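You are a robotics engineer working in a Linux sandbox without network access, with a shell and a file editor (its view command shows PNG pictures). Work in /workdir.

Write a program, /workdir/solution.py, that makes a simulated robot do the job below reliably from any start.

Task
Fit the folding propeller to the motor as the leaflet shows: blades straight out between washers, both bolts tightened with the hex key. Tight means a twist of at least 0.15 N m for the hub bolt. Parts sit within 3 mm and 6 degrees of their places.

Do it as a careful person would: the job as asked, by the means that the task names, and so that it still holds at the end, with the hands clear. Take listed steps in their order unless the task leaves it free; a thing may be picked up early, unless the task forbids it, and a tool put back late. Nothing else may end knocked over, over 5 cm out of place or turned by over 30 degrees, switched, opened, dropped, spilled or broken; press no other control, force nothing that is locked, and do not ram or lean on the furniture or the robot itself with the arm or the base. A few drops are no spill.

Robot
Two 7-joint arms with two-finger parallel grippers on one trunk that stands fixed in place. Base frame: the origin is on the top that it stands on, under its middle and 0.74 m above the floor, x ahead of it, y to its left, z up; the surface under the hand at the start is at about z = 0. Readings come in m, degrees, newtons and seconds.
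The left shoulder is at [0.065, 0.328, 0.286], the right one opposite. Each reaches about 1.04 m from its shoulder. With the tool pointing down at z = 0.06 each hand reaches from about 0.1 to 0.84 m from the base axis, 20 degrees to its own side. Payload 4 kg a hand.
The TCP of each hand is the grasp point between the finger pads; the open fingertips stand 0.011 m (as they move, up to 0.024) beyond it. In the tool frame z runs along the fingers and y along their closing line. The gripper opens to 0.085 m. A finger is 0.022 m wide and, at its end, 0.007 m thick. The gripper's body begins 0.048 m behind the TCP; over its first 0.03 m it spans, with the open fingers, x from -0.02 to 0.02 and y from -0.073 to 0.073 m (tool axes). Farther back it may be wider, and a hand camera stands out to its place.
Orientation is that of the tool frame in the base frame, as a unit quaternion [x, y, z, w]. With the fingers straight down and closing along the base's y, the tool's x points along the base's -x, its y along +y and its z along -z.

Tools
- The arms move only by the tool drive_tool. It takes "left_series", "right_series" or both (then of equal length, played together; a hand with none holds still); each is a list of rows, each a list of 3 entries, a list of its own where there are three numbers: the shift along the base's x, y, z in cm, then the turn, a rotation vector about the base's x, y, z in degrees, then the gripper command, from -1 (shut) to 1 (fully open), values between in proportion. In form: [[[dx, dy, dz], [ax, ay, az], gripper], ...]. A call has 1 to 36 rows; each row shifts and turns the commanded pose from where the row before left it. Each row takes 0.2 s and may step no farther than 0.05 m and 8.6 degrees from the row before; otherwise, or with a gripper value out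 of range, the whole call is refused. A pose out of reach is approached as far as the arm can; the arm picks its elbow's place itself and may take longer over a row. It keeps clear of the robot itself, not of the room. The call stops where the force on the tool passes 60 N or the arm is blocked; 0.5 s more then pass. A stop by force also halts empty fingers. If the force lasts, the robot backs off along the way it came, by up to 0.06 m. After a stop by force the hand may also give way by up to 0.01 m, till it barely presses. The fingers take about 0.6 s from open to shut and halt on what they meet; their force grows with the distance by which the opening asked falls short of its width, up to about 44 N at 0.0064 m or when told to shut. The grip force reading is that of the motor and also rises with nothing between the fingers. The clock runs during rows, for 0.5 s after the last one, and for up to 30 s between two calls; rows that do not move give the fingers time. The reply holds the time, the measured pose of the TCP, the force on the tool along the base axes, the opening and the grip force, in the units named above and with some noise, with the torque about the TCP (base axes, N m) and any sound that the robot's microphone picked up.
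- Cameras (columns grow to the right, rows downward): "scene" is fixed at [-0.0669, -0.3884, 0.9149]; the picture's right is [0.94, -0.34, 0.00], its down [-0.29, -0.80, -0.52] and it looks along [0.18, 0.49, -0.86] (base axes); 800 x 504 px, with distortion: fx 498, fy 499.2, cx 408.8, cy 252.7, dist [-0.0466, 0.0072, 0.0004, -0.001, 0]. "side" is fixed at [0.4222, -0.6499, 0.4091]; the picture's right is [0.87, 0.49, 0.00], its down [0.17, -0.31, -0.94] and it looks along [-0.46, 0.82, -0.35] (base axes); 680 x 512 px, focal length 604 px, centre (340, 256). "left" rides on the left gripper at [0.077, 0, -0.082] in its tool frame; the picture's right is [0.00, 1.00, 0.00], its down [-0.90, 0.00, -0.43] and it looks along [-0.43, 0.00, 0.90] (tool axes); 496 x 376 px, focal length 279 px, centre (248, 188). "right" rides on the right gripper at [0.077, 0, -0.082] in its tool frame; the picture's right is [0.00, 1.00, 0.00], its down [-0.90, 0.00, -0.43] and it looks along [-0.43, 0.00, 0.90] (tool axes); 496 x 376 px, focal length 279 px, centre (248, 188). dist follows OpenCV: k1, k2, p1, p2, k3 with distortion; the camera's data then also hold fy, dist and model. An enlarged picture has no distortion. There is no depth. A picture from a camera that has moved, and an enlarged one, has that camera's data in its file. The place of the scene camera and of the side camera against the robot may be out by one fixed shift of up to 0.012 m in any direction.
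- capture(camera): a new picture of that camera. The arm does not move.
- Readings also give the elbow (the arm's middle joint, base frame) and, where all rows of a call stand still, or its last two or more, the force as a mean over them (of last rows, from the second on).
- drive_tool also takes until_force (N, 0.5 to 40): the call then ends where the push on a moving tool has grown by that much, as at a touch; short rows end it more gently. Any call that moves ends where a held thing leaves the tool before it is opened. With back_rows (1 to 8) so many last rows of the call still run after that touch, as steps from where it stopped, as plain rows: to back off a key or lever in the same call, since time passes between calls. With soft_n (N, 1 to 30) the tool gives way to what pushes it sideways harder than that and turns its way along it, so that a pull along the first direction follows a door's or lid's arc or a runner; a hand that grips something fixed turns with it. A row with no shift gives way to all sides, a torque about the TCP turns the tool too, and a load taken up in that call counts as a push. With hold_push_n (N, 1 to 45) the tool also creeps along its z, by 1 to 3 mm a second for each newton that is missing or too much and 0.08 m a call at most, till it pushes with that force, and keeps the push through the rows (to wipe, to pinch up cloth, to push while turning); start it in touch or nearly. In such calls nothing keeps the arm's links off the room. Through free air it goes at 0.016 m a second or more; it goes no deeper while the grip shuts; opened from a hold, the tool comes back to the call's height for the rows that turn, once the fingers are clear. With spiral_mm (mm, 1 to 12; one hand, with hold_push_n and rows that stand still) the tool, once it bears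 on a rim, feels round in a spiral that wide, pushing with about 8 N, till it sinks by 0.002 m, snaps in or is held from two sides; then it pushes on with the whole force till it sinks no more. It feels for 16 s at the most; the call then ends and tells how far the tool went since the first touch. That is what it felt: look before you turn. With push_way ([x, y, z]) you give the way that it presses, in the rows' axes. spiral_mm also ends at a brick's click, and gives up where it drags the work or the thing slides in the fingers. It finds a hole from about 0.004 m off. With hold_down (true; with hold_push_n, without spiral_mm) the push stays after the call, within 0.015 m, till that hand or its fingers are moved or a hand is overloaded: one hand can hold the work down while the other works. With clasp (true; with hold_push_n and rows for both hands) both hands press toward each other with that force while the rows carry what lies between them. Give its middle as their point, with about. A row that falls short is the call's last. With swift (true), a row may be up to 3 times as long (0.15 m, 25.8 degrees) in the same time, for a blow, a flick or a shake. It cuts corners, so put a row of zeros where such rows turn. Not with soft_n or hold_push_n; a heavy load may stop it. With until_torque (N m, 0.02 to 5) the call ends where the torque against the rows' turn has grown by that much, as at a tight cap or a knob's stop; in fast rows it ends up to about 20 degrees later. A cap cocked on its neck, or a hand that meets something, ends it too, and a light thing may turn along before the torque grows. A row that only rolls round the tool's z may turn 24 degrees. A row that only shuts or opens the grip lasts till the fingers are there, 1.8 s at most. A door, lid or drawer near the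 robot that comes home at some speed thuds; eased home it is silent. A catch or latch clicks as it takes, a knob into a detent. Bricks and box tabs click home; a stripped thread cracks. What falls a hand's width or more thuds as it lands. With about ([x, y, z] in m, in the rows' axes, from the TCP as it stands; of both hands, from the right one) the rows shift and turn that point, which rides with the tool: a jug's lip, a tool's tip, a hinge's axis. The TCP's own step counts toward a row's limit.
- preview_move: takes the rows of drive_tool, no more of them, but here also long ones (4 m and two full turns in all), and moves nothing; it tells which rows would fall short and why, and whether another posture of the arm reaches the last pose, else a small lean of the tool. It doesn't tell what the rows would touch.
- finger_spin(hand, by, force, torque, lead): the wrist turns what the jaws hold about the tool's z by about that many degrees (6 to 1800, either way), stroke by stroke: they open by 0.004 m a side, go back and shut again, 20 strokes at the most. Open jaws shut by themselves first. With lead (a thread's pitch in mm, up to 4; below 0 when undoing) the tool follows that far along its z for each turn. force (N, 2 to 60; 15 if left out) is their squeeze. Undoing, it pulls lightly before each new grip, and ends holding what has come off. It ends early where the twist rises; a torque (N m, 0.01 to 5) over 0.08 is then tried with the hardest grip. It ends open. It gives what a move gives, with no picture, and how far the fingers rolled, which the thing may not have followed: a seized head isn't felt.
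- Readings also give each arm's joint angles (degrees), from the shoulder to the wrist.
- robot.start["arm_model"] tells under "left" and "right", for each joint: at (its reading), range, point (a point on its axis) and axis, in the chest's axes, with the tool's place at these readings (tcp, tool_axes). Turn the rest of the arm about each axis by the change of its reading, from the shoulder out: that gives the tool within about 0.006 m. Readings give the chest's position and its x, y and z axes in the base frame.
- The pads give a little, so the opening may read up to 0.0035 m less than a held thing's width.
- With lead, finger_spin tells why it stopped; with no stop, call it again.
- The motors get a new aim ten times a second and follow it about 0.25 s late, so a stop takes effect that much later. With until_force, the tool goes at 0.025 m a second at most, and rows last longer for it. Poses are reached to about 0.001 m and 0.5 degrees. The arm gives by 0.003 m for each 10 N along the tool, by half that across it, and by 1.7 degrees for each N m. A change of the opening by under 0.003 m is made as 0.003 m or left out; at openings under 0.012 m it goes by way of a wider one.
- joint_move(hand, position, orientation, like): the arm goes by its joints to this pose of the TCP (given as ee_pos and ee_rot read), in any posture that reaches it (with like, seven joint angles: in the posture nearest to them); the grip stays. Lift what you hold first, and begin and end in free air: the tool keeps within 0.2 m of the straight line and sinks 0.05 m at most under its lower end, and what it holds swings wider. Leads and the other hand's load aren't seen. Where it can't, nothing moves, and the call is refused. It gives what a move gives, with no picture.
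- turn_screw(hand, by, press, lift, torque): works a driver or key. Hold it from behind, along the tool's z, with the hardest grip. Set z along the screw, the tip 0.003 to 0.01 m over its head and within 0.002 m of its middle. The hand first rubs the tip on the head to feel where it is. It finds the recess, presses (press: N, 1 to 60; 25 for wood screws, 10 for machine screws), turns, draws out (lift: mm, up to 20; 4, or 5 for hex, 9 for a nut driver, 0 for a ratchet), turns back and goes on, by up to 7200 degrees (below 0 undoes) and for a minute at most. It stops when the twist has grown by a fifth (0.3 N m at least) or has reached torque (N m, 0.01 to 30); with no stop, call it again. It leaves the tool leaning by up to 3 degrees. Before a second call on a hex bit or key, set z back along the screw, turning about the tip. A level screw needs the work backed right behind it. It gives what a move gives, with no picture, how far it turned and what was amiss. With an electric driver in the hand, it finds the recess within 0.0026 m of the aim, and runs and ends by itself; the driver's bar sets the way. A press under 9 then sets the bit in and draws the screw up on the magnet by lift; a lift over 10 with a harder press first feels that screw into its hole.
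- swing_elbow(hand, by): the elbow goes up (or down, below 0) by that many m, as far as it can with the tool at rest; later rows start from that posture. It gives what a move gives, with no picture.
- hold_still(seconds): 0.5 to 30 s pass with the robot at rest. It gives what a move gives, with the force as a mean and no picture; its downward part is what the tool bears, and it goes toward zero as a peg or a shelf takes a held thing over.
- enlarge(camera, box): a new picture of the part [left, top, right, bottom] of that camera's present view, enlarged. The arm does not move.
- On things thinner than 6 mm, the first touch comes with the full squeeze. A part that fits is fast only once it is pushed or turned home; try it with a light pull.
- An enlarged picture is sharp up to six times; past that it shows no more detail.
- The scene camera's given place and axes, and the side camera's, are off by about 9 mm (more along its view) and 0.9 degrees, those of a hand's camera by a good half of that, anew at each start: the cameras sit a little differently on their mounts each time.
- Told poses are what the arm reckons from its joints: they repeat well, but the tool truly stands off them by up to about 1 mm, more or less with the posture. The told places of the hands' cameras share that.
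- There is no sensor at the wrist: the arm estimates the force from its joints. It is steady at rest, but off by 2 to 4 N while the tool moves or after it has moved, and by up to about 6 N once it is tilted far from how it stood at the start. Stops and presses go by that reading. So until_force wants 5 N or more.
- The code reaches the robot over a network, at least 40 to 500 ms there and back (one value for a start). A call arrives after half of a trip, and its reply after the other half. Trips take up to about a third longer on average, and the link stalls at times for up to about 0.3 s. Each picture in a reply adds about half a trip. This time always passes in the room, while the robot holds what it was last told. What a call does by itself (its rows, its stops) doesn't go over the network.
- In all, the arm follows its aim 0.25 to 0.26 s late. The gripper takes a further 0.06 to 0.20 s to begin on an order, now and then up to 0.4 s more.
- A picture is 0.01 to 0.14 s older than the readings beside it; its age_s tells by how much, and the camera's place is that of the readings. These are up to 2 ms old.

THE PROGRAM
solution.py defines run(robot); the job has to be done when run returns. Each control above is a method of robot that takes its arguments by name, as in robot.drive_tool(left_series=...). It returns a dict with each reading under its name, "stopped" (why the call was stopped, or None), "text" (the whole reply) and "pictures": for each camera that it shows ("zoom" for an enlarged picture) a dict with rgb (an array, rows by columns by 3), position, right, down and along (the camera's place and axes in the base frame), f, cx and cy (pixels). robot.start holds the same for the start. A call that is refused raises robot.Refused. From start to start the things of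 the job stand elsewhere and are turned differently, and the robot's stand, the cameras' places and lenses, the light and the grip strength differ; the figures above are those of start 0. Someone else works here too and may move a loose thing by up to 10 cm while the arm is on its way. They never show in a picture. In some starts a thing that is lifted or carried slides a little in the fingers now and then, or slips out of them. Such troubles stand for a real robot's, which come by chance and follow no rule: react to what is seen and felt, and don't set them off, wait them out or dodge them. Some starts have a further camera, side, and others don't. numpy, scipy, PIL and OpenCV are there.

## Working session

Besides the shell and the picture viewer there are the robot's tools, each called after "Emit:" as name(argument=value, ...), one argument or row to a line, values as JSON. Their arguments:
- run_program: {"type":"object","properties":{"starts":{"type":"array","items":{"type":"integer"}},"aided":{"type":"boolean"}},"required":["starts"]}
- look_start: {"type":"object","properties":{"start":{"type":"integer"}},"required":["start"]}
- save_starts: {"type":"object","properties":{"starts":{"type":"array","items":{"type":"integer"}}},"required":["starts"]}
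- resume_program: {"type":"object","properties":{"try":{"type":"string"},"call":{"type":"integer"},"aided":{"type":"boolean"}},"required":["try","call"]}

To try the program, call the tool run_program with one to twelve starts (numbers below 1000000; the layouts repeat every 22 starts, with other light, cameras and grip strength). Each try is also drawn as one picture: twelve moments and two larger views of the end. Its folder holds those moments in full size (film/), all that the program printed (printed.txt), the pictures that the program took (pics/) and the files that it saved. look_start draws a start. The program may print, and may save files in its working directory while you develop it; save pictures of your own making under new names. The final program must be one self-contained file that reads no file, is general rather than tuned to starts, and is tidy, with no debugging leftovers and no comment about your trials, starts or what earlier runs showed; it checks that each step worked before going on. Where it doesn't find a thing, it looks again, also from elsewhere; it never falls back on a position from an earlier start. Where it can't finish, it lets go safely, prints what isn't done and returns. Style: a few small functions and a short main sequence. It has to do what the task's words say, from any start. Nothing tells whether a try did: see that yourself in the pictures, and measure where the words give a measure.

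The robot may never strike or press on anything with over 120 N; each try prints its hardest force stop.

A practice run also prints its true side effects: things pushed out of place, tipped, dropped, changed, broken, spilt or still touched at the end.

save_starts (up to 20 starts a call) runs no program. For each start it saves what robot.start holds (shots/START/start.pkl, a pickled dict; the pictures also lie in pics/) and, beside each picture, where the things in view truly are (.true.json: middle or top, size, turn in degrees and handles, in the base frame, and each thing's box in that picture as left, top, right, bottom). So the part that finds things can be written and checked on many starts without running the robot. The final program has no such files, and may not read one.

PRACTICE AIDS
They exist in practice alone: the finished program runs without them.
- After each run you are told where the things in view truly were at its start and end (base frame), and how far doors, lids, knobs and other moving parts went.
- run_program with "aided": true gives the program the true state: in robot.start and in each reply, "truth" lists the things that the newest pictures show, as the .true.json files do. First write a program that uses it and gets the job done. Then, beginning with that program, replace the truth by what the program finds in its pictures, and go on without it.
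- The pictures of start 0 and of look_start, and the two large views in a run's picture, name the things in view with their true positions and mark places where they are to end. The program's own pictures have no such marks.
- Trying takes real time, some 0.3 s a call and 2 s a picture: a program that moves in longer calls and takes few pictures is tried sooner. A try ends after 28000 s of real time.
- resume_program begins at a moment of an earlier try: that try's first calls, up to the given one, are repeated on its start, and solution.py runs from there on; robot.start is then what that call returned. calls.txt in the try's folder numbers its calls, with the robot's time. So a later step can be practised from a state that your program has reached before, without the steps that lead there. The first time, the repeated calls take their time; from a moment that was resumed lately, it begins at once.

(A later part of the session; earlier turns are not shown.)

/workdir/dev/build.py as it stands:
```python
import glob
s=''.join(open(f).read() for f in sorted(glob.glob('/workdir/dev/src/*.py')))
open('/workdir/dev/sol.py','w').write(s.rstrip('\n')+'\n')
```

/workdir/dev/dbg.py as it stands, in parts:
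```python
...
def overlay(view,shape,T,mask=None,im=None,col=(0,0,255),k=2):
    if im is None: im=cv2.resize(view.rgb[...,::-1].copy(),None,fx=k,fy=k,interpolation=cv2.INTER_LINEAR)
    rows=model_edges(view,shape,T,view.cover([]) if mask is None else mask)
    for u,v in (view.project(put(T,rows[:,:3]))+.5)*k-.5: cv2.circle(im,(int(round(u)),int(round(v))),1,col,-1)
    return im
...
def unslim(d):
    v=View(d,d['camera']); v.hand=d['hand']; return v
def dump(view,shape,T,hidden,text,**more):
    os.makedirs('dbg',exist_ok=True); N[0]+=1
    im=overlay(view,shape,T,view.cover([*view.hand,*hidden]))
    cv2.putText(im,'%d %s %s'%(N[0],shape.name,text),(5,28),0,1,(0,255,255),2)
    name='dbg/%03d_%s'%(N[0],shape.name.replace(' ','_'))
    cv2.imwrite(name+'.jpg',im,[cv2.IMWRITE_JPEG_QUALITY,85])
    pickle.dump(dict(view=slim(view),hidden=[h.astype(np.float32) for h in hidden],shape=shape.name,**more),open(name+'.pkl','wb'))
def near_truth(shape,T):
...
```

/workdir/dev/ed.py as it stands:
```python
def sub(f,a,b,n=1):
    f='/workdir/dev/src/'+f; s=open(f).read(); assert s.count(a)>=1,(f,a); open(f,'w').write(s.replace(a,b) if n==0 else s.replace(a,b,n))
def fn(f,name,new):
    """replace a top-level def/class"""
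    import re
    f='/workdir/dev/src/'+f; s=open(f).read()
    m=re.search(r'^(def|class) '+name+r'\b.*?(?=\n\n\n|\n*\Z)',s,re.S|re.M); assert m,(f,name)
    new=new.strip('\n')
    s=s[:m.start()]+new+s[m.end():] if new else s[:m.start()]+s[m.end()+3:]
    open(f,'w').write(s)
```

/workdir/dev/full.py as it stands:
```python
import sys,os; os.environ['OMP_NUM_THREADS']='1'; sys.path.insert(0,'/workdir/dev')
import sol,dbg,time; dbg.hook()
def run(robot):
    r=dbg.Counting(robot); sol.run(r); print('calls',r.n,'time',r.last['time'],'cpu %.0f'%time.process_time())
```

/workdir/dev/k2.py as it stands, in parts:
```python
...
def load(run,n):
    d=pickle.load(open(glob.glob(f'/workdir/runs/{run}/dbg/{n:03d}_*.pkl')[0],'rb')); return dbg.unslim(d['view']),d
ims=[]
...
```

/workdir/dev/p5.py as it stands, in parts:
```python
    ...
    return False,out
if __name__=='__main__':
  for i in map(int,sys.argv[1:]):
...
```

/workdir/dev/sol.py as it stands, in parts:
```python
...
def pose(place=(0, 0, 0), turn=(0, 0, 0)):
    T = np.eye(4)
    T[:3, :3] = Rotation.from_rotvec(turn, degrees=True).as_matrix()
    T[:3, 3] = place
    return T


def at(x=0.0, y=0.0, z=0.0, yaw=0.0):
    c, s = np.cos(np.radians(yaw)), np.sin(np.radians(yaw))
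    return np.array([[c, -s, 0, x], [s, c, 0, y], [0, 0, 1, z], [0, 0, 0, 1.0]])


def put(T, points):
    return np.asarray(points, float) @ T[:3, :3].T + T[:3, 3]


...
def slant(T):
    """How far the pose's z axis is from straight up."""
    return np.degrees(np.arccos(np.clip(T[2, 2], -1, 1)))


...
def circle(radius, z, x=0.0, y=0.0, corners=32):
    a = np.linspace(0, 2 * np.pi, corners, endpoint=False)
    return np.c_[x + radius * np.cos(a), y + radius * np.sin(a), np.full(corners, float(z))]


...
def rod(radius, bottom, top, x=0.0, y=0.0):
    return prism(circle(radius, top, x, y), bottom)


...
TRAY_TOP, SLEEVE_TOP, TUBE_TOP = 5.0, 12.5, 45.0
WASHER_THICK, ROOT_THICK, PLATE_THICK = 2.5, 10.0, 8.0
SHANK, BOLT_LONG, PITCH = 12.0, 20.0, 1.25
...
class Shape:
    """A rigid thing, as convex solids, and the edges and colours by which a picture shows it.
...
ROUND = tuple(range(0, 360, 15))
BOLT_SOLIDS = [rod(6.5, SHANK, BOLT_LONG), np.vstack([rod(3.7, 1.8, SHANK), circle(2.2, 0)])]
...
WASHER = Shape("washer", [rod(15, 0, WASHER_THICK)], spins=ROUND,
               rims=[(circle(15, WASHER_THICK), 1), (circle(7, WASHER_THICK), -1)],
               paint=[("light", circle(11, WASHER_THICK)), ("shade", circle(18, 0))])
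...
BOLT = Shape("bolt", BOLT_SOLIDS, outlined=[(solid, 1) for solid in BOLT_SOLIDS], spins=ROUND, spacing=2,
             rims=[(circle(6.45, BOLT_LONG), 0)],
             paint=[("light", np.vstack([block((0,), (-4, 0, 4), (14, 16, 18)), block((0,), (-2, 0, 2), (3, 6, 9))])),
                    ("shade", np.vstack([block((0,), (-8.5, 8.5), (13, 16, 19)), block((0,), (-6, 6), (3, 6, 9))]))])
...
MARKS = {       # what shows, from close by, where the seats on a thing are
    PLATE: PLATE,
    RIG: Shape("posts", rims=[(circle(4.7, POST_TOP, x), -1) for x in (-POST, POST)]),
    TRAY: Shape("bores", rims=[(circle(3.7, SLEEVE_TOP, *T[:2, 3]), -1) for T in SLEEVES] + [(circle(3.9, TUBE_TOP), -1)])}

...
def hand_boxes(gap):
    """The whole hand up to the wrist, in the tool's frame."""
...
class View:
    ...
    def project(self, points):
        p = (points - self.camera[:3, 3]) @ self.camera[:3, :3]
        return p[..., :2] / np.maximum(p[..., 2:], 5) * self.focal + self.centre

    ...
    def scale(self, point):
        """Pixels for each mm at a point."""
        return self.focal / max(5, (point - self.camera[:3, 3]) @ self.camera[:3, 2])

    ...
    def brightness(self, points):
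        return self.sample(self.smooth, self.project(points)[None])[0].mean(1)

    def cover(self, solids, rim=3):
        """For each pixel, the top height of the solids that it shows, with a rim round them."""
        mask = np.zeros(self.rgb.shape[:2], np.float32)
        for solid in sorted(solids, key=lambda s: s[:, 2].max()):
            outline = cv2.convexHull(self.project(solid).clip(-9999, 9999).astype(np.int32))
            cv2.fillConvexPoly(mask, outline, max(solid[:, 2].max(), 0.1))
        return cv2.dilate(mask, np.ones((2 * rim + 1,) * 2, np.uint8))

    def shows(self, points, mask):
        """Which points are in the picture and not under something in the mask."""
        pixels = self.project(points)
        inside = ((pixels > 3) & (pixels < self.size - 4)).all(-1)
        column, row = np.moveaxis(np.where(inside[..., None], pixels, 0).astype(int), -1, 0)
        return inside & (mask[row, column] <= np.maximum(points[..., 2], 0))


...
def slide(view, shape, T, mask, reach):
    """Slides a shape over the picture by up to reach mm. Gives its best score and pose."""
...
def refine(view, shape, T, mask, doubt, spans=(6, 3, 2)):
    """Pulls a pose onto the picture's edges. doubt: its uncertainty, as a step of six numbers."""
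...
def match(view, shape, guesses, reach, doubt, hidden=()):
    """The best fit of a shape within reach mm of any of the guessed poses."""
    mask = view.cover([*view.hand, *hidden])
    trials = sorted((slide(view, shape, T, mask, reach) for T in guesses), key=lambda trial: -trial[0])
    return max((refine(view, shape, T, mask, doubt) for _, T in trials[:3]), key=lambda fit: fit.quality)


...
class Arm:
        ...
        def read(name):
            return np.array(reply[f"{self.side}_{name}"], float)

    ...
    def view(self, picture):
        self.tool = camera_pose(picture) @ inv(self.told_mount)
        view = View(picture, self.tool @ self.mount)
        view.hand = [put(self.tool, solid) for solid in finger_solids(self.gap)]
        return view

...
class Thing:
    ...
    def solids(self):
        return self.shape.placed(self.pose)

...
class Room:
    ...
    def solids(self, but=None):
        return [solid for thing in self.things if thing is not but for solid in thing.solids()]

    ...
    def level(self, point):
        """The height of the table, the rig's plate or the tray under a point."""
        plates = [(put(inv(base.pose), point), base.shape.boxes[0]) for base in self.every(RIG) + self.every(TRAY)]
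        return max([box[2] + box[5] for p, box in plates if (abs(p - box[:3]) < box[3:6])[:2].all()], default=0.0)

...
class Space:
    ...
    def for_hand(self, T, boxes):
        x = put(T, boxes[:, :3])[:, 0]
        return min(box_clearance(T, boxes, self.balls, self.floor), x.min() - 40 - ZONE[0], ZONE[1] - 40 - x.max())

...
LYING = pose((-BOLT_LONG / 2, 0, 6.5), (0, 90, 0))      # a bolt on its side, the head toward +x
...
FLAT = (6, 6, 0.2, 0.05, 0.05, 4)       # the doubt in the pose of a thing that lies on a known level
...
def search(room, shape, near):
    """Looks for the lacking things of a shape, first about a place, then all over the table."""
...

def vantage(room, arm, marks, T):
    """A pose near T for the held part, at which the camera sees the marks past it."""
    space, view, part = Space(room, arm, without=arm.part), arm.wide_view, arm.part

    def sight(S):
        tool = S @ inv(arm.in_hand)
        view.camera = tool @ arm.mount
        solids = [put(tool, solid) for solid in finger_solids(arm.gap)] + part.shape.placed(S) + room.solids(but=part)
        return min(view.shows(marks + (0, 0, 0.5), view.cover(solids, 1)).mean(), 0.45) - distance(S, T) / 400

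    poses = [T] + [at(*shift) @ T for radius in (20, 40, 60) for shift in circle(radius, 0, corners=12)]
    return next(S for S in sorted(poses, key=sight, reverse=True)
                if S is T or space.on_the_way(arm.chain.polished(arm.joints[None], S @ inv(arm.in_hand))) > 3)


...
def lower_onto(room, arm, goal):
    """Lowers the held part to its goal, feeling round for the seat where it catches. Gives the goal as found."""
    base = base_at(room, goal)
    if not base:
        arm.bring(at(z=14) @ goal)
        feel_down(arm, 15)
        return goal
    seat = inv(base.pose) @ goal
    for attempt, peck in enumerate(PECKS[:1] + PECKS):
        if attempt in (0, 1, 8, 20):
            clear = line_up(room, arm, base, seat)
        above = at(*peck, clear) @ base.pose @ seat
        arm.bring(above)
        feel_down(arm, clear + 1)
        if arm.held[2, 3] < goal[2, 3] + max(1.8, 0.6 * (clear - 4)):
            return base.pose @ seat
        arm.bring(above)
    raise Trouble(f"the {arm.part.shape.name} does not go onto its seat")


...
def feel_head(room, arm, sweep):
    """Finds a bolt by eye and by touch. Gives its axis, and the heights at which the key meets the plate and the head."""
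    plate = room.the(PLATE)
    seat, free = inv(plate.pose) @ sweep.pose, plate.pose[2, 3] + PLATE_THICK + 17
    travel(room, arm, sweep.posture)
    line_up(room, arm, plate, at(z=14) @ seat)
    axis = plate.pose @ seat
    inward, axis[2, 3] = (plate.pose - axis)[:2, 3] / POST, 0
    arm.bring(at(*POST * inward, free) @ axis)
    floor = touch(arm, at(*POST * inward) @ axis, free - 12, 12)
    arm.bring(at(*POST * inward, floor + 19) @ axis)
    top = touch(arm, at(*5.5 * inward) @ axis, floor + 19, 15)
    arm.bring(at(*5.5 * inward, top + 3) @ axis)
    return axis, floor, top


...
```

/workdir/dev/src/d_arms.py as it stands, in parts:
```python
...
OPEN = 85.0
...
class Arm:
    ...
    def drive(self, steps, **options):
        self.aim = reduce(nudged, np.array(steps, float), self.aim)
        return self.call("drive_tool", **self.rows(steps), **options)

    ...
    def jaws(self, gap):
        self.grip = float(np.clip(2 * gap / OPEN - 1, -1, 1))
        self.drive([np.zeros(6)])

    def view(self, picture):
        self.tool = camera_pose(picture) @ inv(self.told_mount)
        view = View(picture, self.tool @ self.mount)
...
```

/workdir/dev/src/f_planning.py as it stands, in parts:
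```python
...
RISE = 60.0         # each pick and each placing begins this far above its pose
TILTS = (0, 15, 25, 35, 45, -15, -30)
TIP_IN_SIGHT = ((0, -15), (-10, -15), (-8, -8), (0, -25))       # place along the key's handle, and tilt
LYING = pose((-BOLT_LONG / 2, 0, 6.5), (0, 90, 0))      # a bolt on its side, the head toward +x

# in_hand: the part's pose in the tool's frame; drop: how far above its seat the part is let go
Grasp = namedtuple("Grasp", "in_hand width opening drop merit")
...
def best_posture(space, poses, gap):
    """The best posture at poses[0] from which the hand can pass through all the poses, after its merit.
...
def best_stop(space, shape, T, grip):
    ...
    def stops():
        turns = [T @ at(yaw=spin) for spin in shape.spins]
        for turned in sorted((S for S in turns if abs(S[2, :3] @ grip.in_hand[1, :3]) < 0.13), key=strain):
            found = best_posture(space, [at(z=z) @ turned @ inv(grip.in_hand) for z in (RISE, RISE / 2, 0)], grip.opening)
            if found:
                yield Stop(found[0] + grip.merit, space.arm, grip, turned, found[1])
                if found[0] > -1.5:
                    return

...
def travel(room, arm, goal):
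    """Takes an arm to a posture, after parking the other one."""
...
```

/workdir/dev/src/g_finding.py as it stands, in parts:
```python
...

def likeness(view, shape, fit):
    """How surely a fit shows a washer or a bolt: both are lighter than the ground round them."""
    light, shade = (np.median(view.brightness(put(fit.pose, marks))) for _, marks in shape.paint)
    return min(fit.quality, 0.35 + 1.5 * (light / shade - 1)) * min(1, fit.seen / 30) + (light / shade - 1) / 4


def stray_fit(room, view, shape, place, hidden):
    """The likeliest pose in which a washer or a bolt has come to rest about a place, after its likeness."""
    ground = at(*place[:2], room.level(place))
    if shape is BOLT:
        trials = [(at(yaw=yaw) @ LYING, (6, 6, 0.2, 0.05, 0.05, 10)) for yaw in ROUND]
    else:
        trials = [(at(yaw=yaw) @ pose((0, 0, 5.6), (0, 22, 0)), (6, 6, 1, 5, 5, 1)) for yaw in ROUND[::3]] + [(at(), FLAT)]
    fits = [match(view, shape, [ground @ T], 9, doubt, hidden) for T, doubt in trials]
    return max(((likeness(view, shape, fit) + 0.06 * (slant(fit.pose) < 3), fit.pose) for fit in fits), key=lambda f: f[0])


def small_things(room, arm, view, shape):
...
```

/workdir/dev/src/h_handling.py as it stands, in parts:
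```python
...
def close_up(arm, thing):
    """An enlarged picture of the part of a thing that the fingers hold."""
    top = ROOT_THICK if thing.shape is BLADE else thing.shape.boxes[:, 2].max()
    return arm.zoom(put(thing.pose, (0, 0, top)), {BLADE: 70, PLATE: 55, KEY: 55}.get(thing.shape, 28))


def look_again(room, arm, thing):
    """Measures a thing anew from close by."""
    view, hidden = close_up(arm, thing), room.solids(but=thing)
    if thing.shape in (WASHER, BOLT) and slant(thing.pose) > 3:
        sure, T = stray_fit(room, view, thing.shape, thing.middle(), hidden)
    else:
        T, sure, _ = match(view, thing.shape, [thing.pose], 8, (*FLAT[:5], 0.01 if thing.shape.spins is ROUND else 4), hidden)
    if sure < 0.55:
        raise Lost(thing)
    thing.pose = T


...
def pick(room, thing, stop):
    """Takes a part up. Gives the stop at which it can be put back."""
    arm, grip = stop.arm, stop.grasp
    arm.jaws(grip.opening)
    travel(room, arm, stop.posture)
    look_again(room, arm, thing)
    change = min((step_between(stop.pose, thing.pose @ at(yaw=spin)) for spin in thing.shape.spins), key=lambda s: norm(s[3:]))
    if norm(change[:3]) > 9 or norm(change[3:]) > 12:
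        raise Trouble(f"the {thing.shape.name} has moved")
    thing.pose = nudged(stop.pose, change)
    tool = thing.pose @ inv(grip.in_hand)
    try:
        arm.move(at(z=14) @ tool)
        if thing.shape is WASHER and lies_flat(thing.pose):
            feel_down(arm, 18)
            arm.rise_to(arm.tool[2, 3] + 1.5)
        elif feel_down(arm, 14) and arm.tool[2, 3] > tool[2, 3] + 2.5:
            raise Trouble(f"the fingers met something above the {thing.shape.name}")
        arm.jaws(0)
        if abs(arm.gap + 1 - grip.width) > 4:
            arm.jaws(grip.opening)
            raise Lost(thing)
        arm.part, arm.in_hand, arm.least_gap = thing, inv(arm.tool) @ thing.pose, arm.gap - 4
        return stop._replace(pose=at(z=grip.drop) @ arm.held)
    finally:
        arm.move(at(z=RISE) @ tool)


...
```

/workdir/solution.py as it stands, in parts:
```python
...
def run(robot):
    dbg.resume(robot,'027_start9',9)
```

View /tmp/a.png

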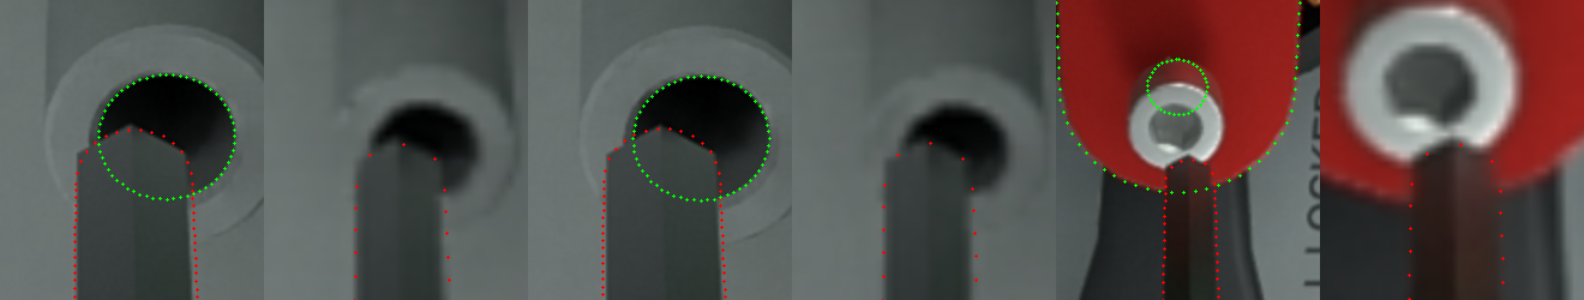

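```bash
cd /workdir/dev; python3 - <<'EOF'
from ed import *
sub('b_shapes.py','(circle(3.9, TUBE_TOP), -1)','(circle(4.1, TUBE_TOP), -1)')
sub('h_handling.py','''def vantage(''','''def seat_on(base, T):
    """The pose T in the frame of a base, centred on the hole or post that it is meant for."""
    seat = inv(base.pose) @ T
    for centre in (loop.mean(0)[:2] for loop, _ in MARKS[base.shape].rims):
        if norm(centre - seat[:2, 3]) < 8:
            seat[:2, 3] = centre
    return seat


def vantage(''')
sub('h_handling.py','    seat = inv(base.pose) @ goal\n    for attempt','    seat = seat_on(base, goal)\n    for attempt')
sub('i_key.py','inv(plate.pose) @ sweep.pose','seat_on(plate, sweep.pose)')
EOF
python3 build.py; cat > w1.py <<'EOF'
import sol,dbg,pickle,glob,sys,re
from sol import *
W0=Shape("washer", [rod(15, 0, WASHER_THICK)], spins=ROUND, rims=[(circle(15, WASHER_THICK), 0), (circle(7, WASHER_THICK), 0)],paint=WASHER.paint)
def ratio(view,T,pc=50):
    l,s=(view.brightness(put(T,m)) for _,m in WASHER.paint); return np.median(l)/np.percentile(s,pc)
for run in ('027_start9','027_start0'):
    tr={int(m.group(1)):m.group(2) for m in re.finditer(r'#(\d+) (\w+)',open(f'/workdir/runs/{run}/trace.txt').read())}
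    for f in sorted(glob.glob(f'/workdir/runs/{run}/dbg/*_washer.pkl')+glob.glob(f'/workdir/runs/{run}/dbg/*_posts.pkl')):
        d=pickle.load(open(f,'rb')); n=int(f.split('/')[-1][:3])
        if 'guesses' not in d or n>45: continue
        v=dbg.unslim(d['view'])
        if 'posts' in f:
            for z in (52,64.5):
              o=[]
              for x in (-27,27):
                fit=match(v,W0,[d['fit'][0]@at(x,0,z)],8,(*FLAT[:5],.01),[]); o.append('q%.2f n%d r%.2f'%(fit.quality,fit.seen,ratio(v,fit.pose,25)))
              print(n,'   posts z',z,o)
            continue
        o=[]
        for sh in (WASHER,W0):
            fit=match(v,sh,d['guesses'],d['reach'],d['doubt'],d['hidden']); o.append('q%.2f n%d r%.2f/%.2f'%(fit.quality,fit.seen,ratio(v,fit.pose),ratio(v,fit.pose,25)))
        print(n,tr.get(n),'z%.0f'%d['guesses'][0][2,3],o)
EOF
python3 w1.py
```

```text
5 small_things z15 ['q1.00 n98 r1.59/1.65', 'q1.00 n98 r1.59/1.65']
6 small_things z15 ['q1.00 n98 r1.58/1.63', 'q1.00 n98 r1.58/1.63']
7 small_things z15 ['q1.00 n98 r1.60/1.68', 'q1.00 n98 r1.60/1.68']
8 small_things z15 ['q1.00 n98 r1.56/1.66', 'q1.00 n98 r1.56/1.66']Traceback (most recent call last):
  File "/workdir/dev/w1.py", line 21, in <module>
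    fit=match(v,sh,d['guesses'],d['reach'],d['doubt'],d['hidden']); o.append('q%.2f n%d r%.2f/%.2f'%(fit.quality,fit.seen,ratio(v,fit.pose),ratio(v,fit.pose,25)))
  File "/workdir/dev/sol.py", line 450, in match
    mask = view.cover([*view.hand, *hidden])
  File "/workdir/dev/sol.py", line 344, in cover
    cv2.fillConvexPoly(mask, outline, max(solid[:, 2].max(), 0.1))
    ~~~~~~~~~~~~~~~~~~^^^^^^^^^^^^^^^^^^^^^^^^^^^^^^^^^^^^^^^^^^^^
cv2.error: OpenCV(4.12.0) :-1: error: (-5:Bad argument) in function 'fillConvexPoly'
> Overload resolution failed:
>  - Scalar value for argument 'color' is not numeric
>  - Scalar value for argument 'color' is not numeric
```

```bash
cd /workdir/dev; sed -i 's/hidden=\[h.astype(np.float32) for h in hidden\]/hidden=list(hidden)/' dbg.py; sed -i "s/d\['doubt'\],d\['hidden'\])/d['doubt'],[h.astype(float) for h in d['hidden']])/" w1.py; python3 w1.py | tail -n +5 | cut -c1-110
```

```text
11 look_again z15 ['q0.98 n128 r1.52/1.58', 'q0.98 n128 r1.52/1.58']
12 check_hold z78 ['q0.66 n148 r1.37/1.91', 'q0.78 n148 r1.37/1.92']
13    posts z 52 ['q0.35 n125 r1.92', 'q0.51 n124 r1.22']
13    posts z 64.5 ['q0.35 n130 r2.03', 'q0.44 n115 r1.33']
14 look_again z52 ['q0.78 n129 r1.33/2.01', 'q0.81 n128 r1.33/2.01']
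15 look_again z15 ['q1.00 n154 r1.51/1.57', 'q1.00 n154 r1.51/1.57']
16 check_hold z79 ['q0.74 n163 r1.27/1.64', 'q0.86 n165 r1.26/1.51']
17    posts z 52 ['q0.40 n124 r1.77', 'q0.71 n86 r1.70']
17    posts z 64.5 ['q0.37 n126 r1.76', 'q0.39 n61 r1.52']
18 look_again z52 ['q1.00 n146 r1.91/2.13', 'q1.00 n146 r1.91/2.13']
24    posts z 52 ['q0.79 n124 r1.96', 'q0.19 n124 r1.17']
24    posts z 64.5 ['q0.67 n130 r1.94', 'q0.30 n129 r1.43']
28    posts z 52 ['q0.34 n124 r1.25', 'q0.59 n113 r1.07']
28    posts z 64.5 ['q0.31 n130 r1.08', 'q0.27 n115 r1.07']
30 look_again z15 ['q1.00 n138 r1.51/1.55', 'q1.00 n138 r1.51/1.55']
31 check_hold z78 ['q0.72 n166 r1.37/1.57', 'q0.75 n166 r1.38/1.58']
32    posts z 52 ['q0.49 n124 r1.01', 'q0.41 n124 r1.37']
32    posts z 64.5 ['q0.45 n130 r1.05', 'q0.37 n128 r2.09']
33 look_again z65 ['q1.00 n141 r2.01/2.63', 'q1.00 n141 r2.01/2.63']
34 look_again z15 ['q1.00 n136 r1.50/1.54', 'q1.00 n136 r1.50/1.54']
35 check_hold z78 ['q0.72 n150 r1.53/1.85', 'q0.73 n150 r1.52/1.86']
36    posts z 52 ['q0.57 n112 r0.84', 'q0.55 n105 r1.96']
36    posts z 64.5 ['q0.62 n117 r0.99', 'q0.89 n107 r2.03']
37 look_again z65 ['q1.00 n131 r1.80/2.24', 'q1.00 n131 r1.80/2.24']
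40    posts z 52 ['q0.41 n124 r2.16', 'q0.00 n8 r1.01']
40    posts z 64.5 ['q0.90 n130 r2.07', 'q0.00 n9 r1.03']
4 small_things z15 ['q1.00 n98 r1.57/1.68', 'q1.00 n98 r1.57/1.68']
5 small_things z15 ['q1.00 n98 r1.53/1.71', 'q1.00 n98 r1.53/1.71']
6 small_things z15 ['q1.00 n98 r1.50/1.69', 'q1.00 n98 r1.50/1.69']
7 small_things z15 ['q1.00 n98 r1.60/1.70', 'q1.00 n98 r1.60/1.70']
16 look_again z15 ['q1.00 n158 r1.45/1.59', 'q1.00 n158 r1.45/1.59']
17 check_hold z79 ['q0.84 n159 r1.32/1.46', 'q0.81 n159 r1.27/1.40']
18    posts z 52 ['q0.50 n126 r1.22', 'q0.46 n118 r1.74']
18    posts z 64.5 ['q0.28 n132 r1.91', 'q0.43 n122 r1.87']
19 look_again z52 ['q0.96 n134 r1.71/2.08', 'q0.95 n134 r1.71/2.08']
20 look_again z15 ['q1.00 n147 r1.51/1.57', 'q1.00 n147 r1.51/1.57']
21 check_hold z79 ['q0.74 n163 r1.11/1.40', 'q0.84 n162 r1.11/1.40']
22    posts z 52 ['q0.24 n114 r1.25', 'q0.73 n124 r2.05']
22    posts z 64.5 ['q0.38 n123 r1.34', 'q0.70 n130 r1.81']
23 look_again z52 ['q0.97 n146 r1.36/2.45', 'q0.97 n146 r1.36/2.45']
26    posts z 52 ['q0.79 n133 r2.22', 'q0.22 n115 r1.11']
26    posts z 64.5 ['q0.51 n139 r2.13', 'q0.17 n127 r1.22']
30    posts z 52 ['q0.31 n125 r1.33', 'q0.41 n125 r1.06']
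30    posts z 64.5 ['q0.33 n130 r1.13', 'q0.41 n130 r1.03']
32 look_again z15 ['q1.00 n135 r1.42/1.53', 'q1.00 n135 r1.42/1.53']
33 check_hold z79 ['q0.78 n156 r1.46/1.66', 'q0.87 n156 r1.50/1.68']
34    posts z 52 ['q0.56 n124 r1.02', 'q0.46 n118 r1.62']
34    posts z 64.5 ['q0.26 n125 r0.99', 'q0.33 n122 r1.78']
35 look_again z65 ['q1.00 n137 r2.07/2.31', 'q1.00 n137 r2.07/2.31']
36 look_again z15 ['q0.99 n141 r1.48/1.59', 'q0.99 n141 r1.48/1.59']
37 check_hold z78 ['q0.79 n152 r1.46/1.65', 'q0.84 n152 r1.46/1.65']
38    posts z 52 ['q0.40 n124 r1.18', 'q0.46 n125 r2.01']
38    posts z 64.5 ['q0.43 n120 r1.45', 'q0.91 n130 r2.24']
39 look_again z65 ['q1.00 n138 r1.88/2.41', 'q1.00 n138 r1.88/2.41']
42    posts z 52 ['q0.20 n109 r1.04', 'q0.52 n122 r1.87']
42    posts z 64.5 ['q0.29 n80 r1.07', 'q0.92 n127 r2.01']
```

```bash
cd /workdir/dev; cat > b4.py <<'EOF'
import sol,dbg,pickle,glob,sys,re,time
from sol import *
TIPPED=pose((-10.2,0,3.1),(0,74.6,0))
def shapeB(pol): return Shape("bolt", BOLT_SOLIDS, outlined=[(solid, pol) for solid in BOLT_SOLIDS], spins=ROUND, spacing=2, rims=BOLT.rims,paint=BOLT.paint)
B0,B1=shapeB(0),shapeB(1)
def info(view,shape,fit,hidden):
    light, shade = (np.median(view.brightness(put(fit.pose, marks))) for _, marks in shape.paint)
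    share=view.shows(put(fit.pose,shape.points),view.cover(view.hand+hidden)).mean()
    return fit.quality,light/shade,share
def best(view,shape,place,level,hidden):
    ground=at(*place[:2],level)
    fits=[match(view,shape,[ground@at(yaw=y)@L],9,(6,6,.2,.05,.05,10),hidden) for y in range(0,360,20) for L in (LYING,TIPPED)]
    I=[info(view,shape,f,hidden) for f in fits]
    k=max(range(len(I)),key=lambda k:(min(I[k][0],.35+1.5*(I[k][1]-1))+(I[k][1]-1)/4)*min(1,I[k][2]/.8))
    return fits[k],I[k]
if __name__=='__main__':
  print(put(TIPPED,BOLT.points)[:,2].min(),put(TIPPED,BOLT_SOLIDS[0])[:,2].min(),put(TIPPED,BOLT_SOLIDS[1])[:,2].min())
  for run in sys.argv[1:]:
    tr={int(m.group(1)):m.group(2) for m in re.finditer(r'#(\d+) stray bolt (.*)',open(f'/workdir/runs/{run}/trace.txt').read())}
    for n,line in tr.items():
        d=pickle.load(open(glob.glob(f'/workdir/runs/{run}/dbg/{n:03d}_*.pkl')[0],'rb')); v=dbg.unslim(d['view']); hid=[h.astype(float) for h in d['hidden']]
        if v.focal<1000: continue
        m=re.search(r'TRUE-seen \[(.*?)\]',line); e=norm(np.array(m.group(1).split(),float)) if m else 999
        o=[]
        for sh in (B1,B0):
            f,i=best(v,sh,d['place'],d['level'],hid); o.append('q%.2f r%.2f s%.2f t%.0f'%(*i,slant(f.pose)))
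        print(run[4:],n,line[:4],d['place'].round()[:2],'TRUE' if e<8 else 'false',o,flush=True)
EOF
time python3 b4.py 027_start0
```

```text
0.11370655342983804 0.020053282319990817 0.010848015810048572
start0 15 0.75 [ 171. -112.] TRUE ['q0.74 r1.29 s1.00 t90', 'q0.44 r1.30 s1.00 t75']
start0 70 0.44 [230. -55.] false ['q0.37 r1.11 s0.97 t75', 'q0.51 r1.14 s1.00 t90']
start0 81 0.41 [230. -55.] false ['q0.39 r1.08 s0.96 t75', 'q0.46 r1.15 s1.00 t90']
start0 82 0.31 [ 46. -33.] false ['q0.30 r1.15 s1.00 t90', 'q0.39 r1.03 s0.99 t75']
start0 94 0.18 [223. 204.] false ['q0.16 r1.20 s0.76 t75', 'q0.26 r1.19 s0.81 t90']
start0 98 0.45 [-60. 191.] false ['q0.28 r1.14 s0.86 t90', 'q0.26 r1.09 s0.79 t75']
start0 103 0.21 [223. 204.] false ['q0.17 r1.23 s0.75 t75', 'q0.25 r1.20 s0.77 t90']
start0 104 0.25 [223. 204.] false ['q0.22 r1.23 s0.76 t90', 'q0.27 r1.20 s0.77 t90']
start0 112 0.22 [223. 204.] false ['q0.18 r1.22 s0.75 t90', 'q0.28 r1.21 s0.75 t75']
start0 130 0.20 [-61. 110.] false ['q0.20 r1.12 s1.00 t75', 'q0.19 r1.12 s1.00 t90']
start0 142 0.39 [ 55. -56.] false ['q0.36 r1.37 s0.94 t90', 'q0.45 r1.34 s1.00 t75']
start0 143 0.37 [224. -49.] false ['q0.36 r1.15 s1.00 t90', 'q0.42 r1.12 s1.00 t90']
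start0 144 0.46 [ 229. -152.] false ['q0.43 r1.22 s0.24 t90', 'q0.34 r1.06 s0.28 t90']
start0 152 0.23 [ 88. 395.] false ['q0.24 r1.01 s1.00 t75', 'q0.24 r1.01 s1.00 t75']
start0 156 0.42 [ 55. -56.] false ['q0.42 r1.30 s0.90 t75', 'q0.45 r1.39 s1.00 t90']
start0 162 0.54 [ 228. -152.] false ['q0.42 r1.23 s0.25 t90', 'q0.44 r1.23 s0.25 t90']
start0 163 0.35 [163. -36.] false ['q0.26 r1.04 s0.61 t90', 'q0.43 r0.93 s0.76 t90']
start0 164 0.32 [229. -57.] false ['q0.38 r1.12 s1.00 t75', 'q0.44 r1.12 s1.00 t75']
start0 168 0.23 [ 88. 395.] false ['q0.23 r1.01 s1.00 t90', 'q0.25 r1.01 s1.00 t75']
start0 180 0.43 [203. 442.] false ['q0.39 r1.10 s1.00 t75', 'q0.43 r1.07 s1.00 t90']
start0 181 0.45 [202. 445.] false ['q0.41 r1.11 s1.00 t75', 'q0.45 r1.11 s1.00 t90']
start0 182 0.29 [203. 378.] false ['q0.27 r1.16 s1.00 t75', 'q0.32 r1.16 s1.00 t75']
start0 183 0.32 [203. 399.] false ['q0.28 r1.20 s1.00 t90', 'q0.32 r1.19 s1.00 t75']
start0 184 0.22 [203. 327.] false ['q0.26 r1.00 s1.00 t75', 'q0.22 r1.17 s1.00 t90']
start0 200 0.54 [501. 825.] false ['q0.33 r1.18 s0.68 t90', 'q0.37 r1.18 s0.69 t90']
start0 206 0.55 [ 227. -141.] false ['q0.51 r1.15 s0.74 t90', 'q0.52 r1.14 s0.73 t75']
start0 219 0.55 [406. -37.] false ['q0.44 r1.27 s0.40 t90', 'q0.48 r1.29 s0.51 t75']
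start0 220 0.40 [439. -47.] false ['q0.32 r1.25 s0.58 t75', 'q0.34 r1.27 s0.61 t75']
start0 237 0.51 [229. -59.] false ['q0.54 r1.10 s0.69 t75', 'q0.54 r1.10 s0.69 t75']
start0 238 0.32 [ 39. -54.] false ['q0.33 r1.14 s1.00 t90', 'q0.37 r1.21 s1.00 t90']
start0 252 0.62 [ 511. -280.] false ['q0.47 r1.78 s0.71 t90', 'q0.58 r1.38 s0.71 t90']
start0 262 0.37 [232. -56.] false ['q0.36 r1.14 s1.00 t75', 'q0.45 r1.13 s1.00 t90']
start0 272 0.38 [ 34. -50.] false ['q0.31 r1.33 s1.00 t90', 'q0.32 r1.58 s1.00 t90']
start0 278 0.51 [ 492. -103.] false ['q0.47 r1.35 s0.70 t75', 'q0.45 r1.28 s0.75 t75']
start0 279 0.52 [405. -40.] false ['q0.49 r1.22 s0.42 t90', 'q0.44 r1.21 s0.56 t75']
start0 280 0.37 [428. -57.] false ['q0.30 r1.23 s0.71 t75', 'q0.27 r1.45 s0.61 t90']
start0 287 0.43 [458. 422.] false ['q0.38 r1.36 s0.43 t75', 'q0.36 r1.34 s0.43 t75']
start0 288 0.35 [500. 441.] false ['q0.33 r1.27 s0.60 t75', 'q0.37 r1.27 s0.60 t75']
start0 295 0.27 [-41. 130.] false ['q0.23 r1.21 s0.91 t75', 'q0.30 r1.18 s1.00 t75']
start0 296 0.22 [-34. 152.] false ['q0.18 r1.21 s1.00 t75', 'q0.25 r1.01 s1.00 t75']
start0 302 0.26 [-61. 876.] false ['q0.34 r1.13 s1.00 t75', 'q0.41 r1.03 s1.00 t75']
start0 318 0.66 [223. -52.] false ['q0.55 r1.42 s0.61 t90', 'q0.56 r1.43 s0.71 t75']
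start0 319 0.28 [224. -52.] false ['q0.35 r1.14 s1.00 t75', 'q0.33 r1.15 s1.00 t75']
start0 323 0.39 [230. -61.] false ['q0.35 r1.13 s1.00 t90', 'q0.36 r1.11 s1.00 t75']
start0 327 0.37 [230. -61.] false ['q0.34 r1.00 s1.00 t75', 'q0.38 r1.11 s1.00 t75']
start0 331 0.20 [ 41. -40.] false ['q0.32 r1.12 s0.81 t75', 'q0.36 r1.11 s0.76 t75']
start0 337 0.57 [404. -34.] false ['q0.50 r1.35 s0.40 t75', 'q0.60 r1.35 s0.43 t75']
start0 338 0.36 [230. -61.] false ['q0.32 r1.16 s1.00 t75', 'q0.39 r1.11 s1.00 t75']
start0 339 0.36 [200.  54.] false ['q0.40 r1.17 s1.00 t75', 'q0.43 r1.15 s1.00 t75']
start0 343 0.32 [199.  53.] false ['q0.39 r1.16 s1.00 t75', 'q0.40 r1.18 s1.00 t90']
start0 347 0.36 [230. -61.] false ['q0.34 r1.12 s1.00 t90', 'q0.38 r1.11 s1.00 t75']
start0 351 0.41 [404. -34.] false ['q0.50 r1.36 s0.39 t75', 'q0.52 r1.38 s0.46 t90']
start0 355 0.35 [202.  59.] false ['q0.40 r1.16 s1.00 t75', 'q0.45 r1.13 s1.00 t90']
start0 359 0.43 [404. -34.] false ['q0.46 r1.33 s0.42 t75', 'q0.50 r1.38 s0.46 t90']
start0 364 0.33 [ 227. -145.] false ['q0.34 r1.14 s1.00 t90', 'q0.38 r1.09 s1.00 t75']
start0 365 0.37 [231. -61.] false ['q0.38 r1.03 s1.00 t75', 'q0.40 r1.14 s1.00 t75']
start0 369 0.39 [231. -61.] false ['q0.33 r1.22 s1.00 t90', 'q0.41 r1.15 s1.00 t75']
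start0 373 0.40 [231. -61.] false ['q0.34 r1.20 s1.00 t75', 'q0.42 r1.14 s1.00 t75']
start0 382 0.42 [199.  54.] false ['q0.39 r1.15 s1.00 t90', 'q0.44 r1.15 s1.00 t90']
start0 383 0.37 [227. -54.] false ['q0.36 r1.02 s1.00 t75', 'q0.45 r1.02 s1.00 t90']
start0 384 0.34 [203. 187.] false ['q0.25 r1.11 s1.00 t75', 'q0.32 r1.19 s1.00 t75']
start0 385 0.59 [407. -33.] false ['q0.42 r1.53 s0.38 t75', 'q0.42 r1.49 s0.38 t75']
start0 389 0.39 [ 232. -139.] false ['q0.33 r1.20 s1.00 t90', 'q0.37 r1.20 s1.00 t90']
start0 398 0.38 [227. -54.] false ['q0.31 r1.19 s1.00 t75', 'q0.38 r1.03 s1.00 t90']
start0 399 0.41 [199.  54.] false ['q0.40 r1.16 s1.00 t90', 'q0.47 r1.22 s1.00 t90']
start0 400 0.30 [202. 126.] false ['q0.28 r1.14 s1.00 t90', 'q0.33 r1.13 s1.00 t75']
start0 401 0.23 [137. -54.] false ['q0.29 r1.01 s0.82 t75', 'q0.29 r1.01 s0.81 t75']
start0 405 0.59 [403. -33.] false ['q0.42 r1.38 s0.39 t75', 'q0.48 r1.41 s0.38 t75']
start0 409 0.34 [230. -57.] false ['q0.33 r1.00 s1.00 t75', 'q0.38 r1.12 s1.00 t75']
start0 413 0.36 [223. -53.] false ['q0.36 r1.09 s1.00 t75', 'q0.40 r1.11 s1.00 t75']
start0 417 0.28 [ 42. -38.] false ['q0.27 r1.09 s1.00 t75', 'q0.28 r1.04 s0.85 t75']
start0 421 0.44 [405. -36.] false ['q0.40 r1.25 s0.52 t75', 'q0.41 r1.25 s0.51 t75']
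start0 428 0.36 [ 36. -57.] false ['q0.38 r1.12 s1.00 t90', 'q0.39 r1.12 s1.00 t90']
start0 429 0.23 [ 43. -38.] false ['q0.25 r1.17 s1.00 t75', 'q0.30 r1.09 s0.78 t75']
start0 434 0.44 [404. -36.] false ['q0.40 r1.24 s0.53 t75', 'q0.38 r1.24 s0.51 t75']
start0 435 0.36 [230. -57.] false ['q0.34 r1.12 s1.00 t90', 'q0.39 r1.12 s1.00 t75']
start0 443 0.41 [201.  54.] false ['q0.41 r1.14 s0.78 t75', 'q0.45 r1.14 s1.00 t90']
start0 451 0.43 [198.  54.] false ['q0.40 r1.15 s1.00 t90', 'q0.45 r1.13 s1.00 t90']
start0 457 0.33 [ 36. -54.] false ['q0.39 r1.03 s1.00 t75', 'q0.39 r1.03 s1.00 t75']
start0 458 0.37 [228. -61.] false ['q0.35 r1.07 s0.86 t90', 'q0.38 r1.06 s0.88 t90']
start0 459 0.22 [108. -54.] false ['q0.27 r0.99 s0.89 t75', 'q0.24 r0.98 s0.89 t75']
start0 463 0.29 [ 30. -50.] false ['q0.32 r1.07 s1.00 t75', 'q0.30 r1.07 s1.00 t75']
start0 470 0.33 [ 38. -55.] false ['q0.34 r1.09 s1.00 t75', 'q0.36 r1.02 s1.00 t75']
start0 471 0.31 [ 38. -55.] false ['q0.36 r1.02 s1.00 t75', 'q0.33 r1.16 s1.00 t90']
start0 476 0.44 [197.  54.] false ['q0.42 r1.14 s1.00 t90', 'q0.47 r1.13 s1.00 t90']
start0 477 0.36 [229. -61.] false ['q0.35 r1.07 s0.86 t90', 'q0.44 r1.07 s0.86 t90']
start0 483 0.36 [ 229. -141.] false ['q0.38 r1.02 s1.00 t75', 'q0.37 r1.10 s1.00 t90']
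start0 487 0.25 [ 40. -55.] false ['q0.22 r1.16 s1.00 t75', 'q0.27 r1.06 s1.00 t90']
start0 497 0.36 [ 229. -141.] false ['q0.37 r1.01 s1.00 t75', 'q0.36 r1.01 s1.00 t75']
start0 501 0.40 [113.  54.] false ['q0.40 r1.12 s0.99 t90', 'q0.46 r1.12 s0.99 t90']
start0 507 0.43 [203. 444.] false ['q0.37 r1.11 s1.00 t75', 'q0.42 r1.13 s1.00 t90']
start0 526 0.52 [496. 817.] false ['q0.39 r1.13 s0.87 t75', 'q0.37 r1.17 s0.74 t90']
start0 527 0.38 [305. 891.] false ['q0.34 r1.12 s1.00 t90', 'q0.40 r1.14 s1.00 t75']
start0 532 0.57 [ 227. -141.] false ['q0.52 r1.14 s0.73 t90', 'q0.54 r1.14 s0.73 t90']
start0 533 0.39 [230. -56.] false ['q0.35 r1.17 s1.00 t90', 'q0.46 r1.12 s1.00 t90']
start0 538 0.55 [ 227. -141.] false ['q0.52 r1.14 s0.73 t90', 'q0.50 r1.15 s0.73 t90']
start0 539 0.57 [ 230. -132.] false ['q0.29 r1.29 s0.97 t90', 'q0.31 r1.18 s0.83 t90']
start0 551 0.37 [439. -47.] false ['q0.32 r1.26 s0.58 t75', 'q0.33 r1.26 s0.58 t75']
start0 561 0.37 [  76. -398.] false ['q0.37 r1.04 s1.00 t75', 'q0.40 r1.11 s1.00 t75']
start0 572 0.45 [ 230. -140.] false ['q0.38 r1.19 s0.85 t90', 'q0.38 r1.28 s0.97 t90']
start0 573 0.52 [228. -61.] false ['q0.51 r1.09 s0.72 t90', 'q0.49 r1.10 s0.72 t90']
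start0 574 0.36 [ 201. -147.] false ['q0.27 r1.19 s0.75 t90', 'q0.41 r1.15 s0.75 t90']
start0 575 0.33 [ 230. -117.] false ['q0.32 r1.03 s0.73 t90', 'q0.33 r1.03 s0.73 t90']
start0 590 0.63 [ 511. -278.] false ['q0.36 r1.79 s0.75 t90', 'q0.35 r1.77 s0.68 t75']
start0 591 0.52 [ 171. -112.] TRUE ['q0.78 r1.23 s1.00 t90', 'q0.78 r1.23 s1.00 t90']
start0 595 0.73 [ 171. -113.] TRUE ['q0.71 r1.29 s1.00 t90', 'q0.66 r1.21 s1.00 t90']
start0 596 0.65 [ 171. -113.] TRUE ['q0.70 r1.23 s1.00 t90', 'q0.72 r1.23 s1.00 t90']
start0 598 0.99 [311. -50.] TRUE ['q0.93 r1.50 s1.00 t90', 'q0.93 r1.50 s1.00 t90']
start0 599 0.77 [313. -49.] TRUE ['q0.86 r1.23 s1.00 t90', 'q0.85 r1.23 s1.00 t90']
start0 618 0.63 [ 231. -219.] TRUE ['q0.86 r1.57 s0.94 t75', 'q0.87 r1.57 s0.93 t75']
start0 619 0.61 [ 231. -219.] TRUE ['q0.51 r1.40 s1.00 t90', 'q0.51 r1.40 s1.00 t90']
start0 621 0.60 [ 305. -150.] TRUE ['q0.85 r1.48 s1.00 t75', 'q0.85 r1.48 s1.00 t75']
start0 622 0.49 [ 306. -150.] TRUE ['q1.00 r1.18 s0.16 t75', 'q0.95 r1.18 s0.16 t75']
start0 626 0.61 [ 305. -151.] TRUE ['q0.66 r1.42 s1.00 t75', 'q0.74 r1.44 s1.00 t90']
start0 631 0.54 [ 304. -152.] TRUE ['q0.65 r1.47 s1.00 t75', 'q0.67 r1.47 s1.00 t90']
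start0 632 0.36 [ 231. -141.] false ['q0.34 r1.20 s1.00 t75', 'q0.45 r1.14 s1.00 t75']
start0 639 0.70 [ 305. -152.] TRUE ['q0.70 r1.39 s1.00 t90', 'q0.74 r1.43 s1.00 t90']
start0 640 0.47 [ 306. -150.] TRUE ['q0.77 r1.16 s0.10 t90', 'q0.96 r1.17 s0.18 t75']
start0 645 0.64 [ 305. -151.] TRUE ['q0.70 r1.48 s1.00 t75', 'q0.68 r1.48 s1.00 t75']
real	2m59.634s
user	2m59.289s
sys	0m0.254s
```

```bash
cd /workdir/dev; cat > b5.py <<'EOF'
from b4 import *
ims=[]
for n in (15,591,596,599,619,626,631,639,645,621):
    d=pickle.load(open(glob.glob(f'/workdir/runs/027_start0/dbg/{n:03d}_*.pkl')[0],'rb')); v=dbg.unslim(d['view']); hid=[h.astype(float) for h in d['hidden']]
    f,i=best(v,B1,d['place'],d['level'],hid)
    im=dbg.overlay(v,B1,f.pose,v.cover(v.hand+hid),k=2); c=(v.project(put(f.pose,(0,0,10)))*2).astype(int); r=int(v.scale(f.pose[:3,3])*2*17)
    im=cv2.resize(cv2.getRectSubPix(im,(2*r,2*r),tuple(map(float,c))),(300,300)); cv2.putText(im,'%d q%.2f t%.0f'%(n,f.quality,slant(f.pose)),(3,20),0,.6,(0,255,255),2); ims.append(im)
cv2.imwrite('/tmp/a.png',np.vstack([np.hstack(ims[:5]),np.hstack(ims[5:])]))
EOF
python3 b5.py
```

```text
(no output)
```

View /tmp/a.png

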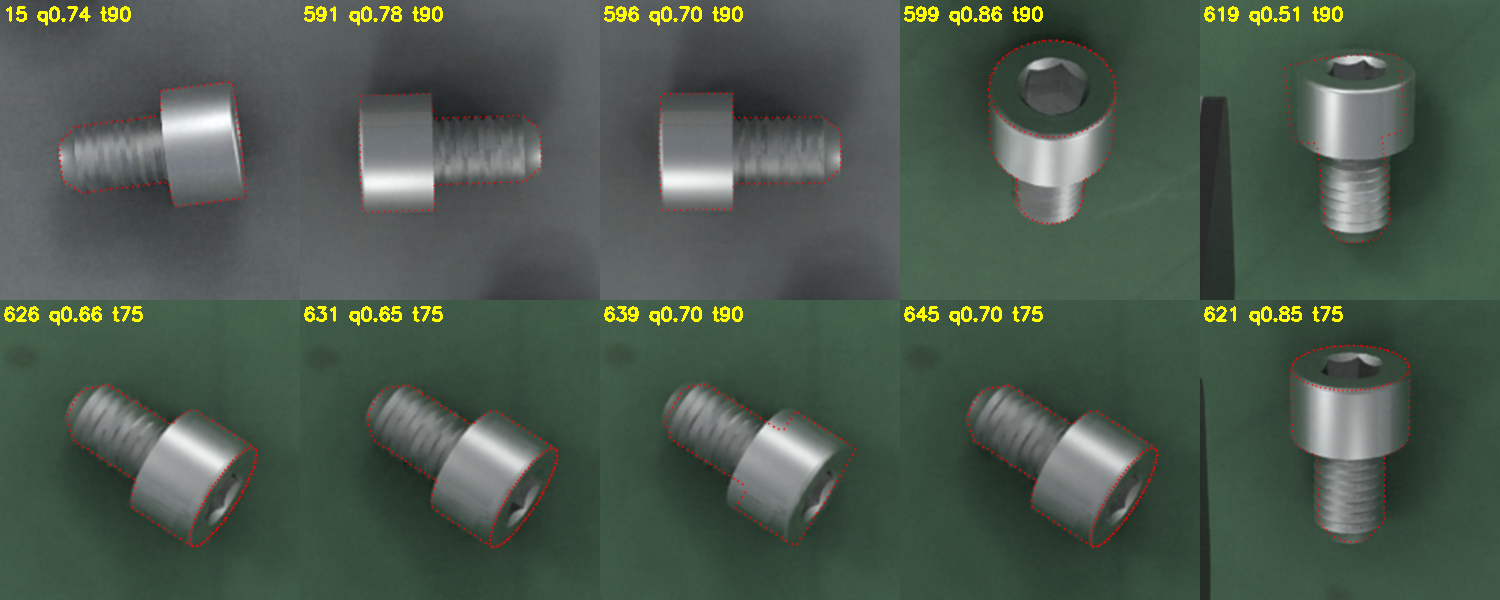

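```bash
cd /workdir/dev; python3 - <<'EOF'
from ed import *
sub('f_planning.py','''head toward +x
''','''head toward +x
TIPPED = pose((-BOLT_LONG / 2, 0, 3.1), (0, 74.6, 0))   # the same, resting on its tip as well
''')
sub('f_planning.py','''TILTS = (0''','''LOOKING = 46.0      # there the fingers open this wide, for the camera to see between them
TILTS = (0''')
sub('f_planning.py','''            found = best_posture(space, [at(z=z) @ turned @ inv(grip.in_hand) for z in (RISE, RISE / 2, 0)], grip.opening)
            if found:
''','''            tools = [at(z=z) @ turned @ inv(grip.in_hand) for z in (RISE, RISE / 2, 0)]
            found = best_posture(space, tools, grip.opening)
            if found and space.for_hand(tools[0], hand_boxes(LOOKING)) > 0:
''')
fn('g_finding.py','likeness','''
def likeness(view, shape, fit, mask):
    """How surely a fit shows a washer or a bolt: both are lighter than the ground round them."""
    light, shade = (np.median(view.brightness(put(fit.pose, marks))) for _, marks in shape.paint)
    lighter, in_sight = min(light / shade - 1, 0.5), view.shows(put(fit.pose, shape.points), mask).mean()
    return (min(fit.quality, 0.35 + 1.5 * lighter) + lighter / 4) * min(1, in_sight / 0.8)
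''')
fn('g_finding.py','stray_fit','''
def stray_fit(room, view, shape, place, hidden):
    """The likeliest pose in which a washer or a bolt has come to rest about a place, after its likeness."""
    ground, mask = at(*place[:2], room.level(place)), view.cover(view.hand + hidden)
    if shape is BOLT:
        trials = [(at(yaw=yaw) @ T, (*FLAT[:5], 10)) for yaw in range(0, 360, 20) for T in (LYING, TIPPED)]
    else:
        trials = [(at(yaw=yaw) @ pose((0, 0, 5.6), (0, 22, 0)), (6, 6, 1, 5, 5, 1)) for yaw in ROUND[::3]] + [(at(), FLAT)]
    fits = [refine(view, shape, slide(view, shape, ground @ T, mask, 9)[1], mask, doubt) for T, doubt in trials]
    return max(((likeness(view, shape, fit, mask) + 0.06 * (slant(fit.pose) < 3), fit.pose) for fit in fits), key=lambda f: f[0])
''')
sub('h_handling.py','''    view, hidden = close_up(arm, thing), room.solids(but=thing)
''','''    arm.jaws(LOOKING)
    view, hidden = close_up(arm, thing), room.solids(but=thing)
''')
sub('h_handling.py','''    arm.jaws(grip.opening)
    travel(room, arm, stop.posture)
''','''    arm.jaws(LOOKING)
    travel(room, arm, stop.posture)
''')
sub('h_handling.py','''    tool = thing.pose @ inv(grip.in_hand)
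    try:
''','''    tool = thing.pose @ inv(grip.in_hand)
    arm.jaws(grip.opening)
    try:
''')
sub('d_arms.py','''        self.grip = float(np.clip(2 * gap / OPEN - 1, -1, 1))
        self.drive([np.zeros(6)])
''','''        grip = float(np.clip(2 * gap / OPEN - 1, -1, 1))
        if grip != self.grip:
            self.grip = grip
            self.drive([np.zeros(6)])
''')
EOF
python3 build.py; cp full.py ../solution.py
```

```text
(no output)
```

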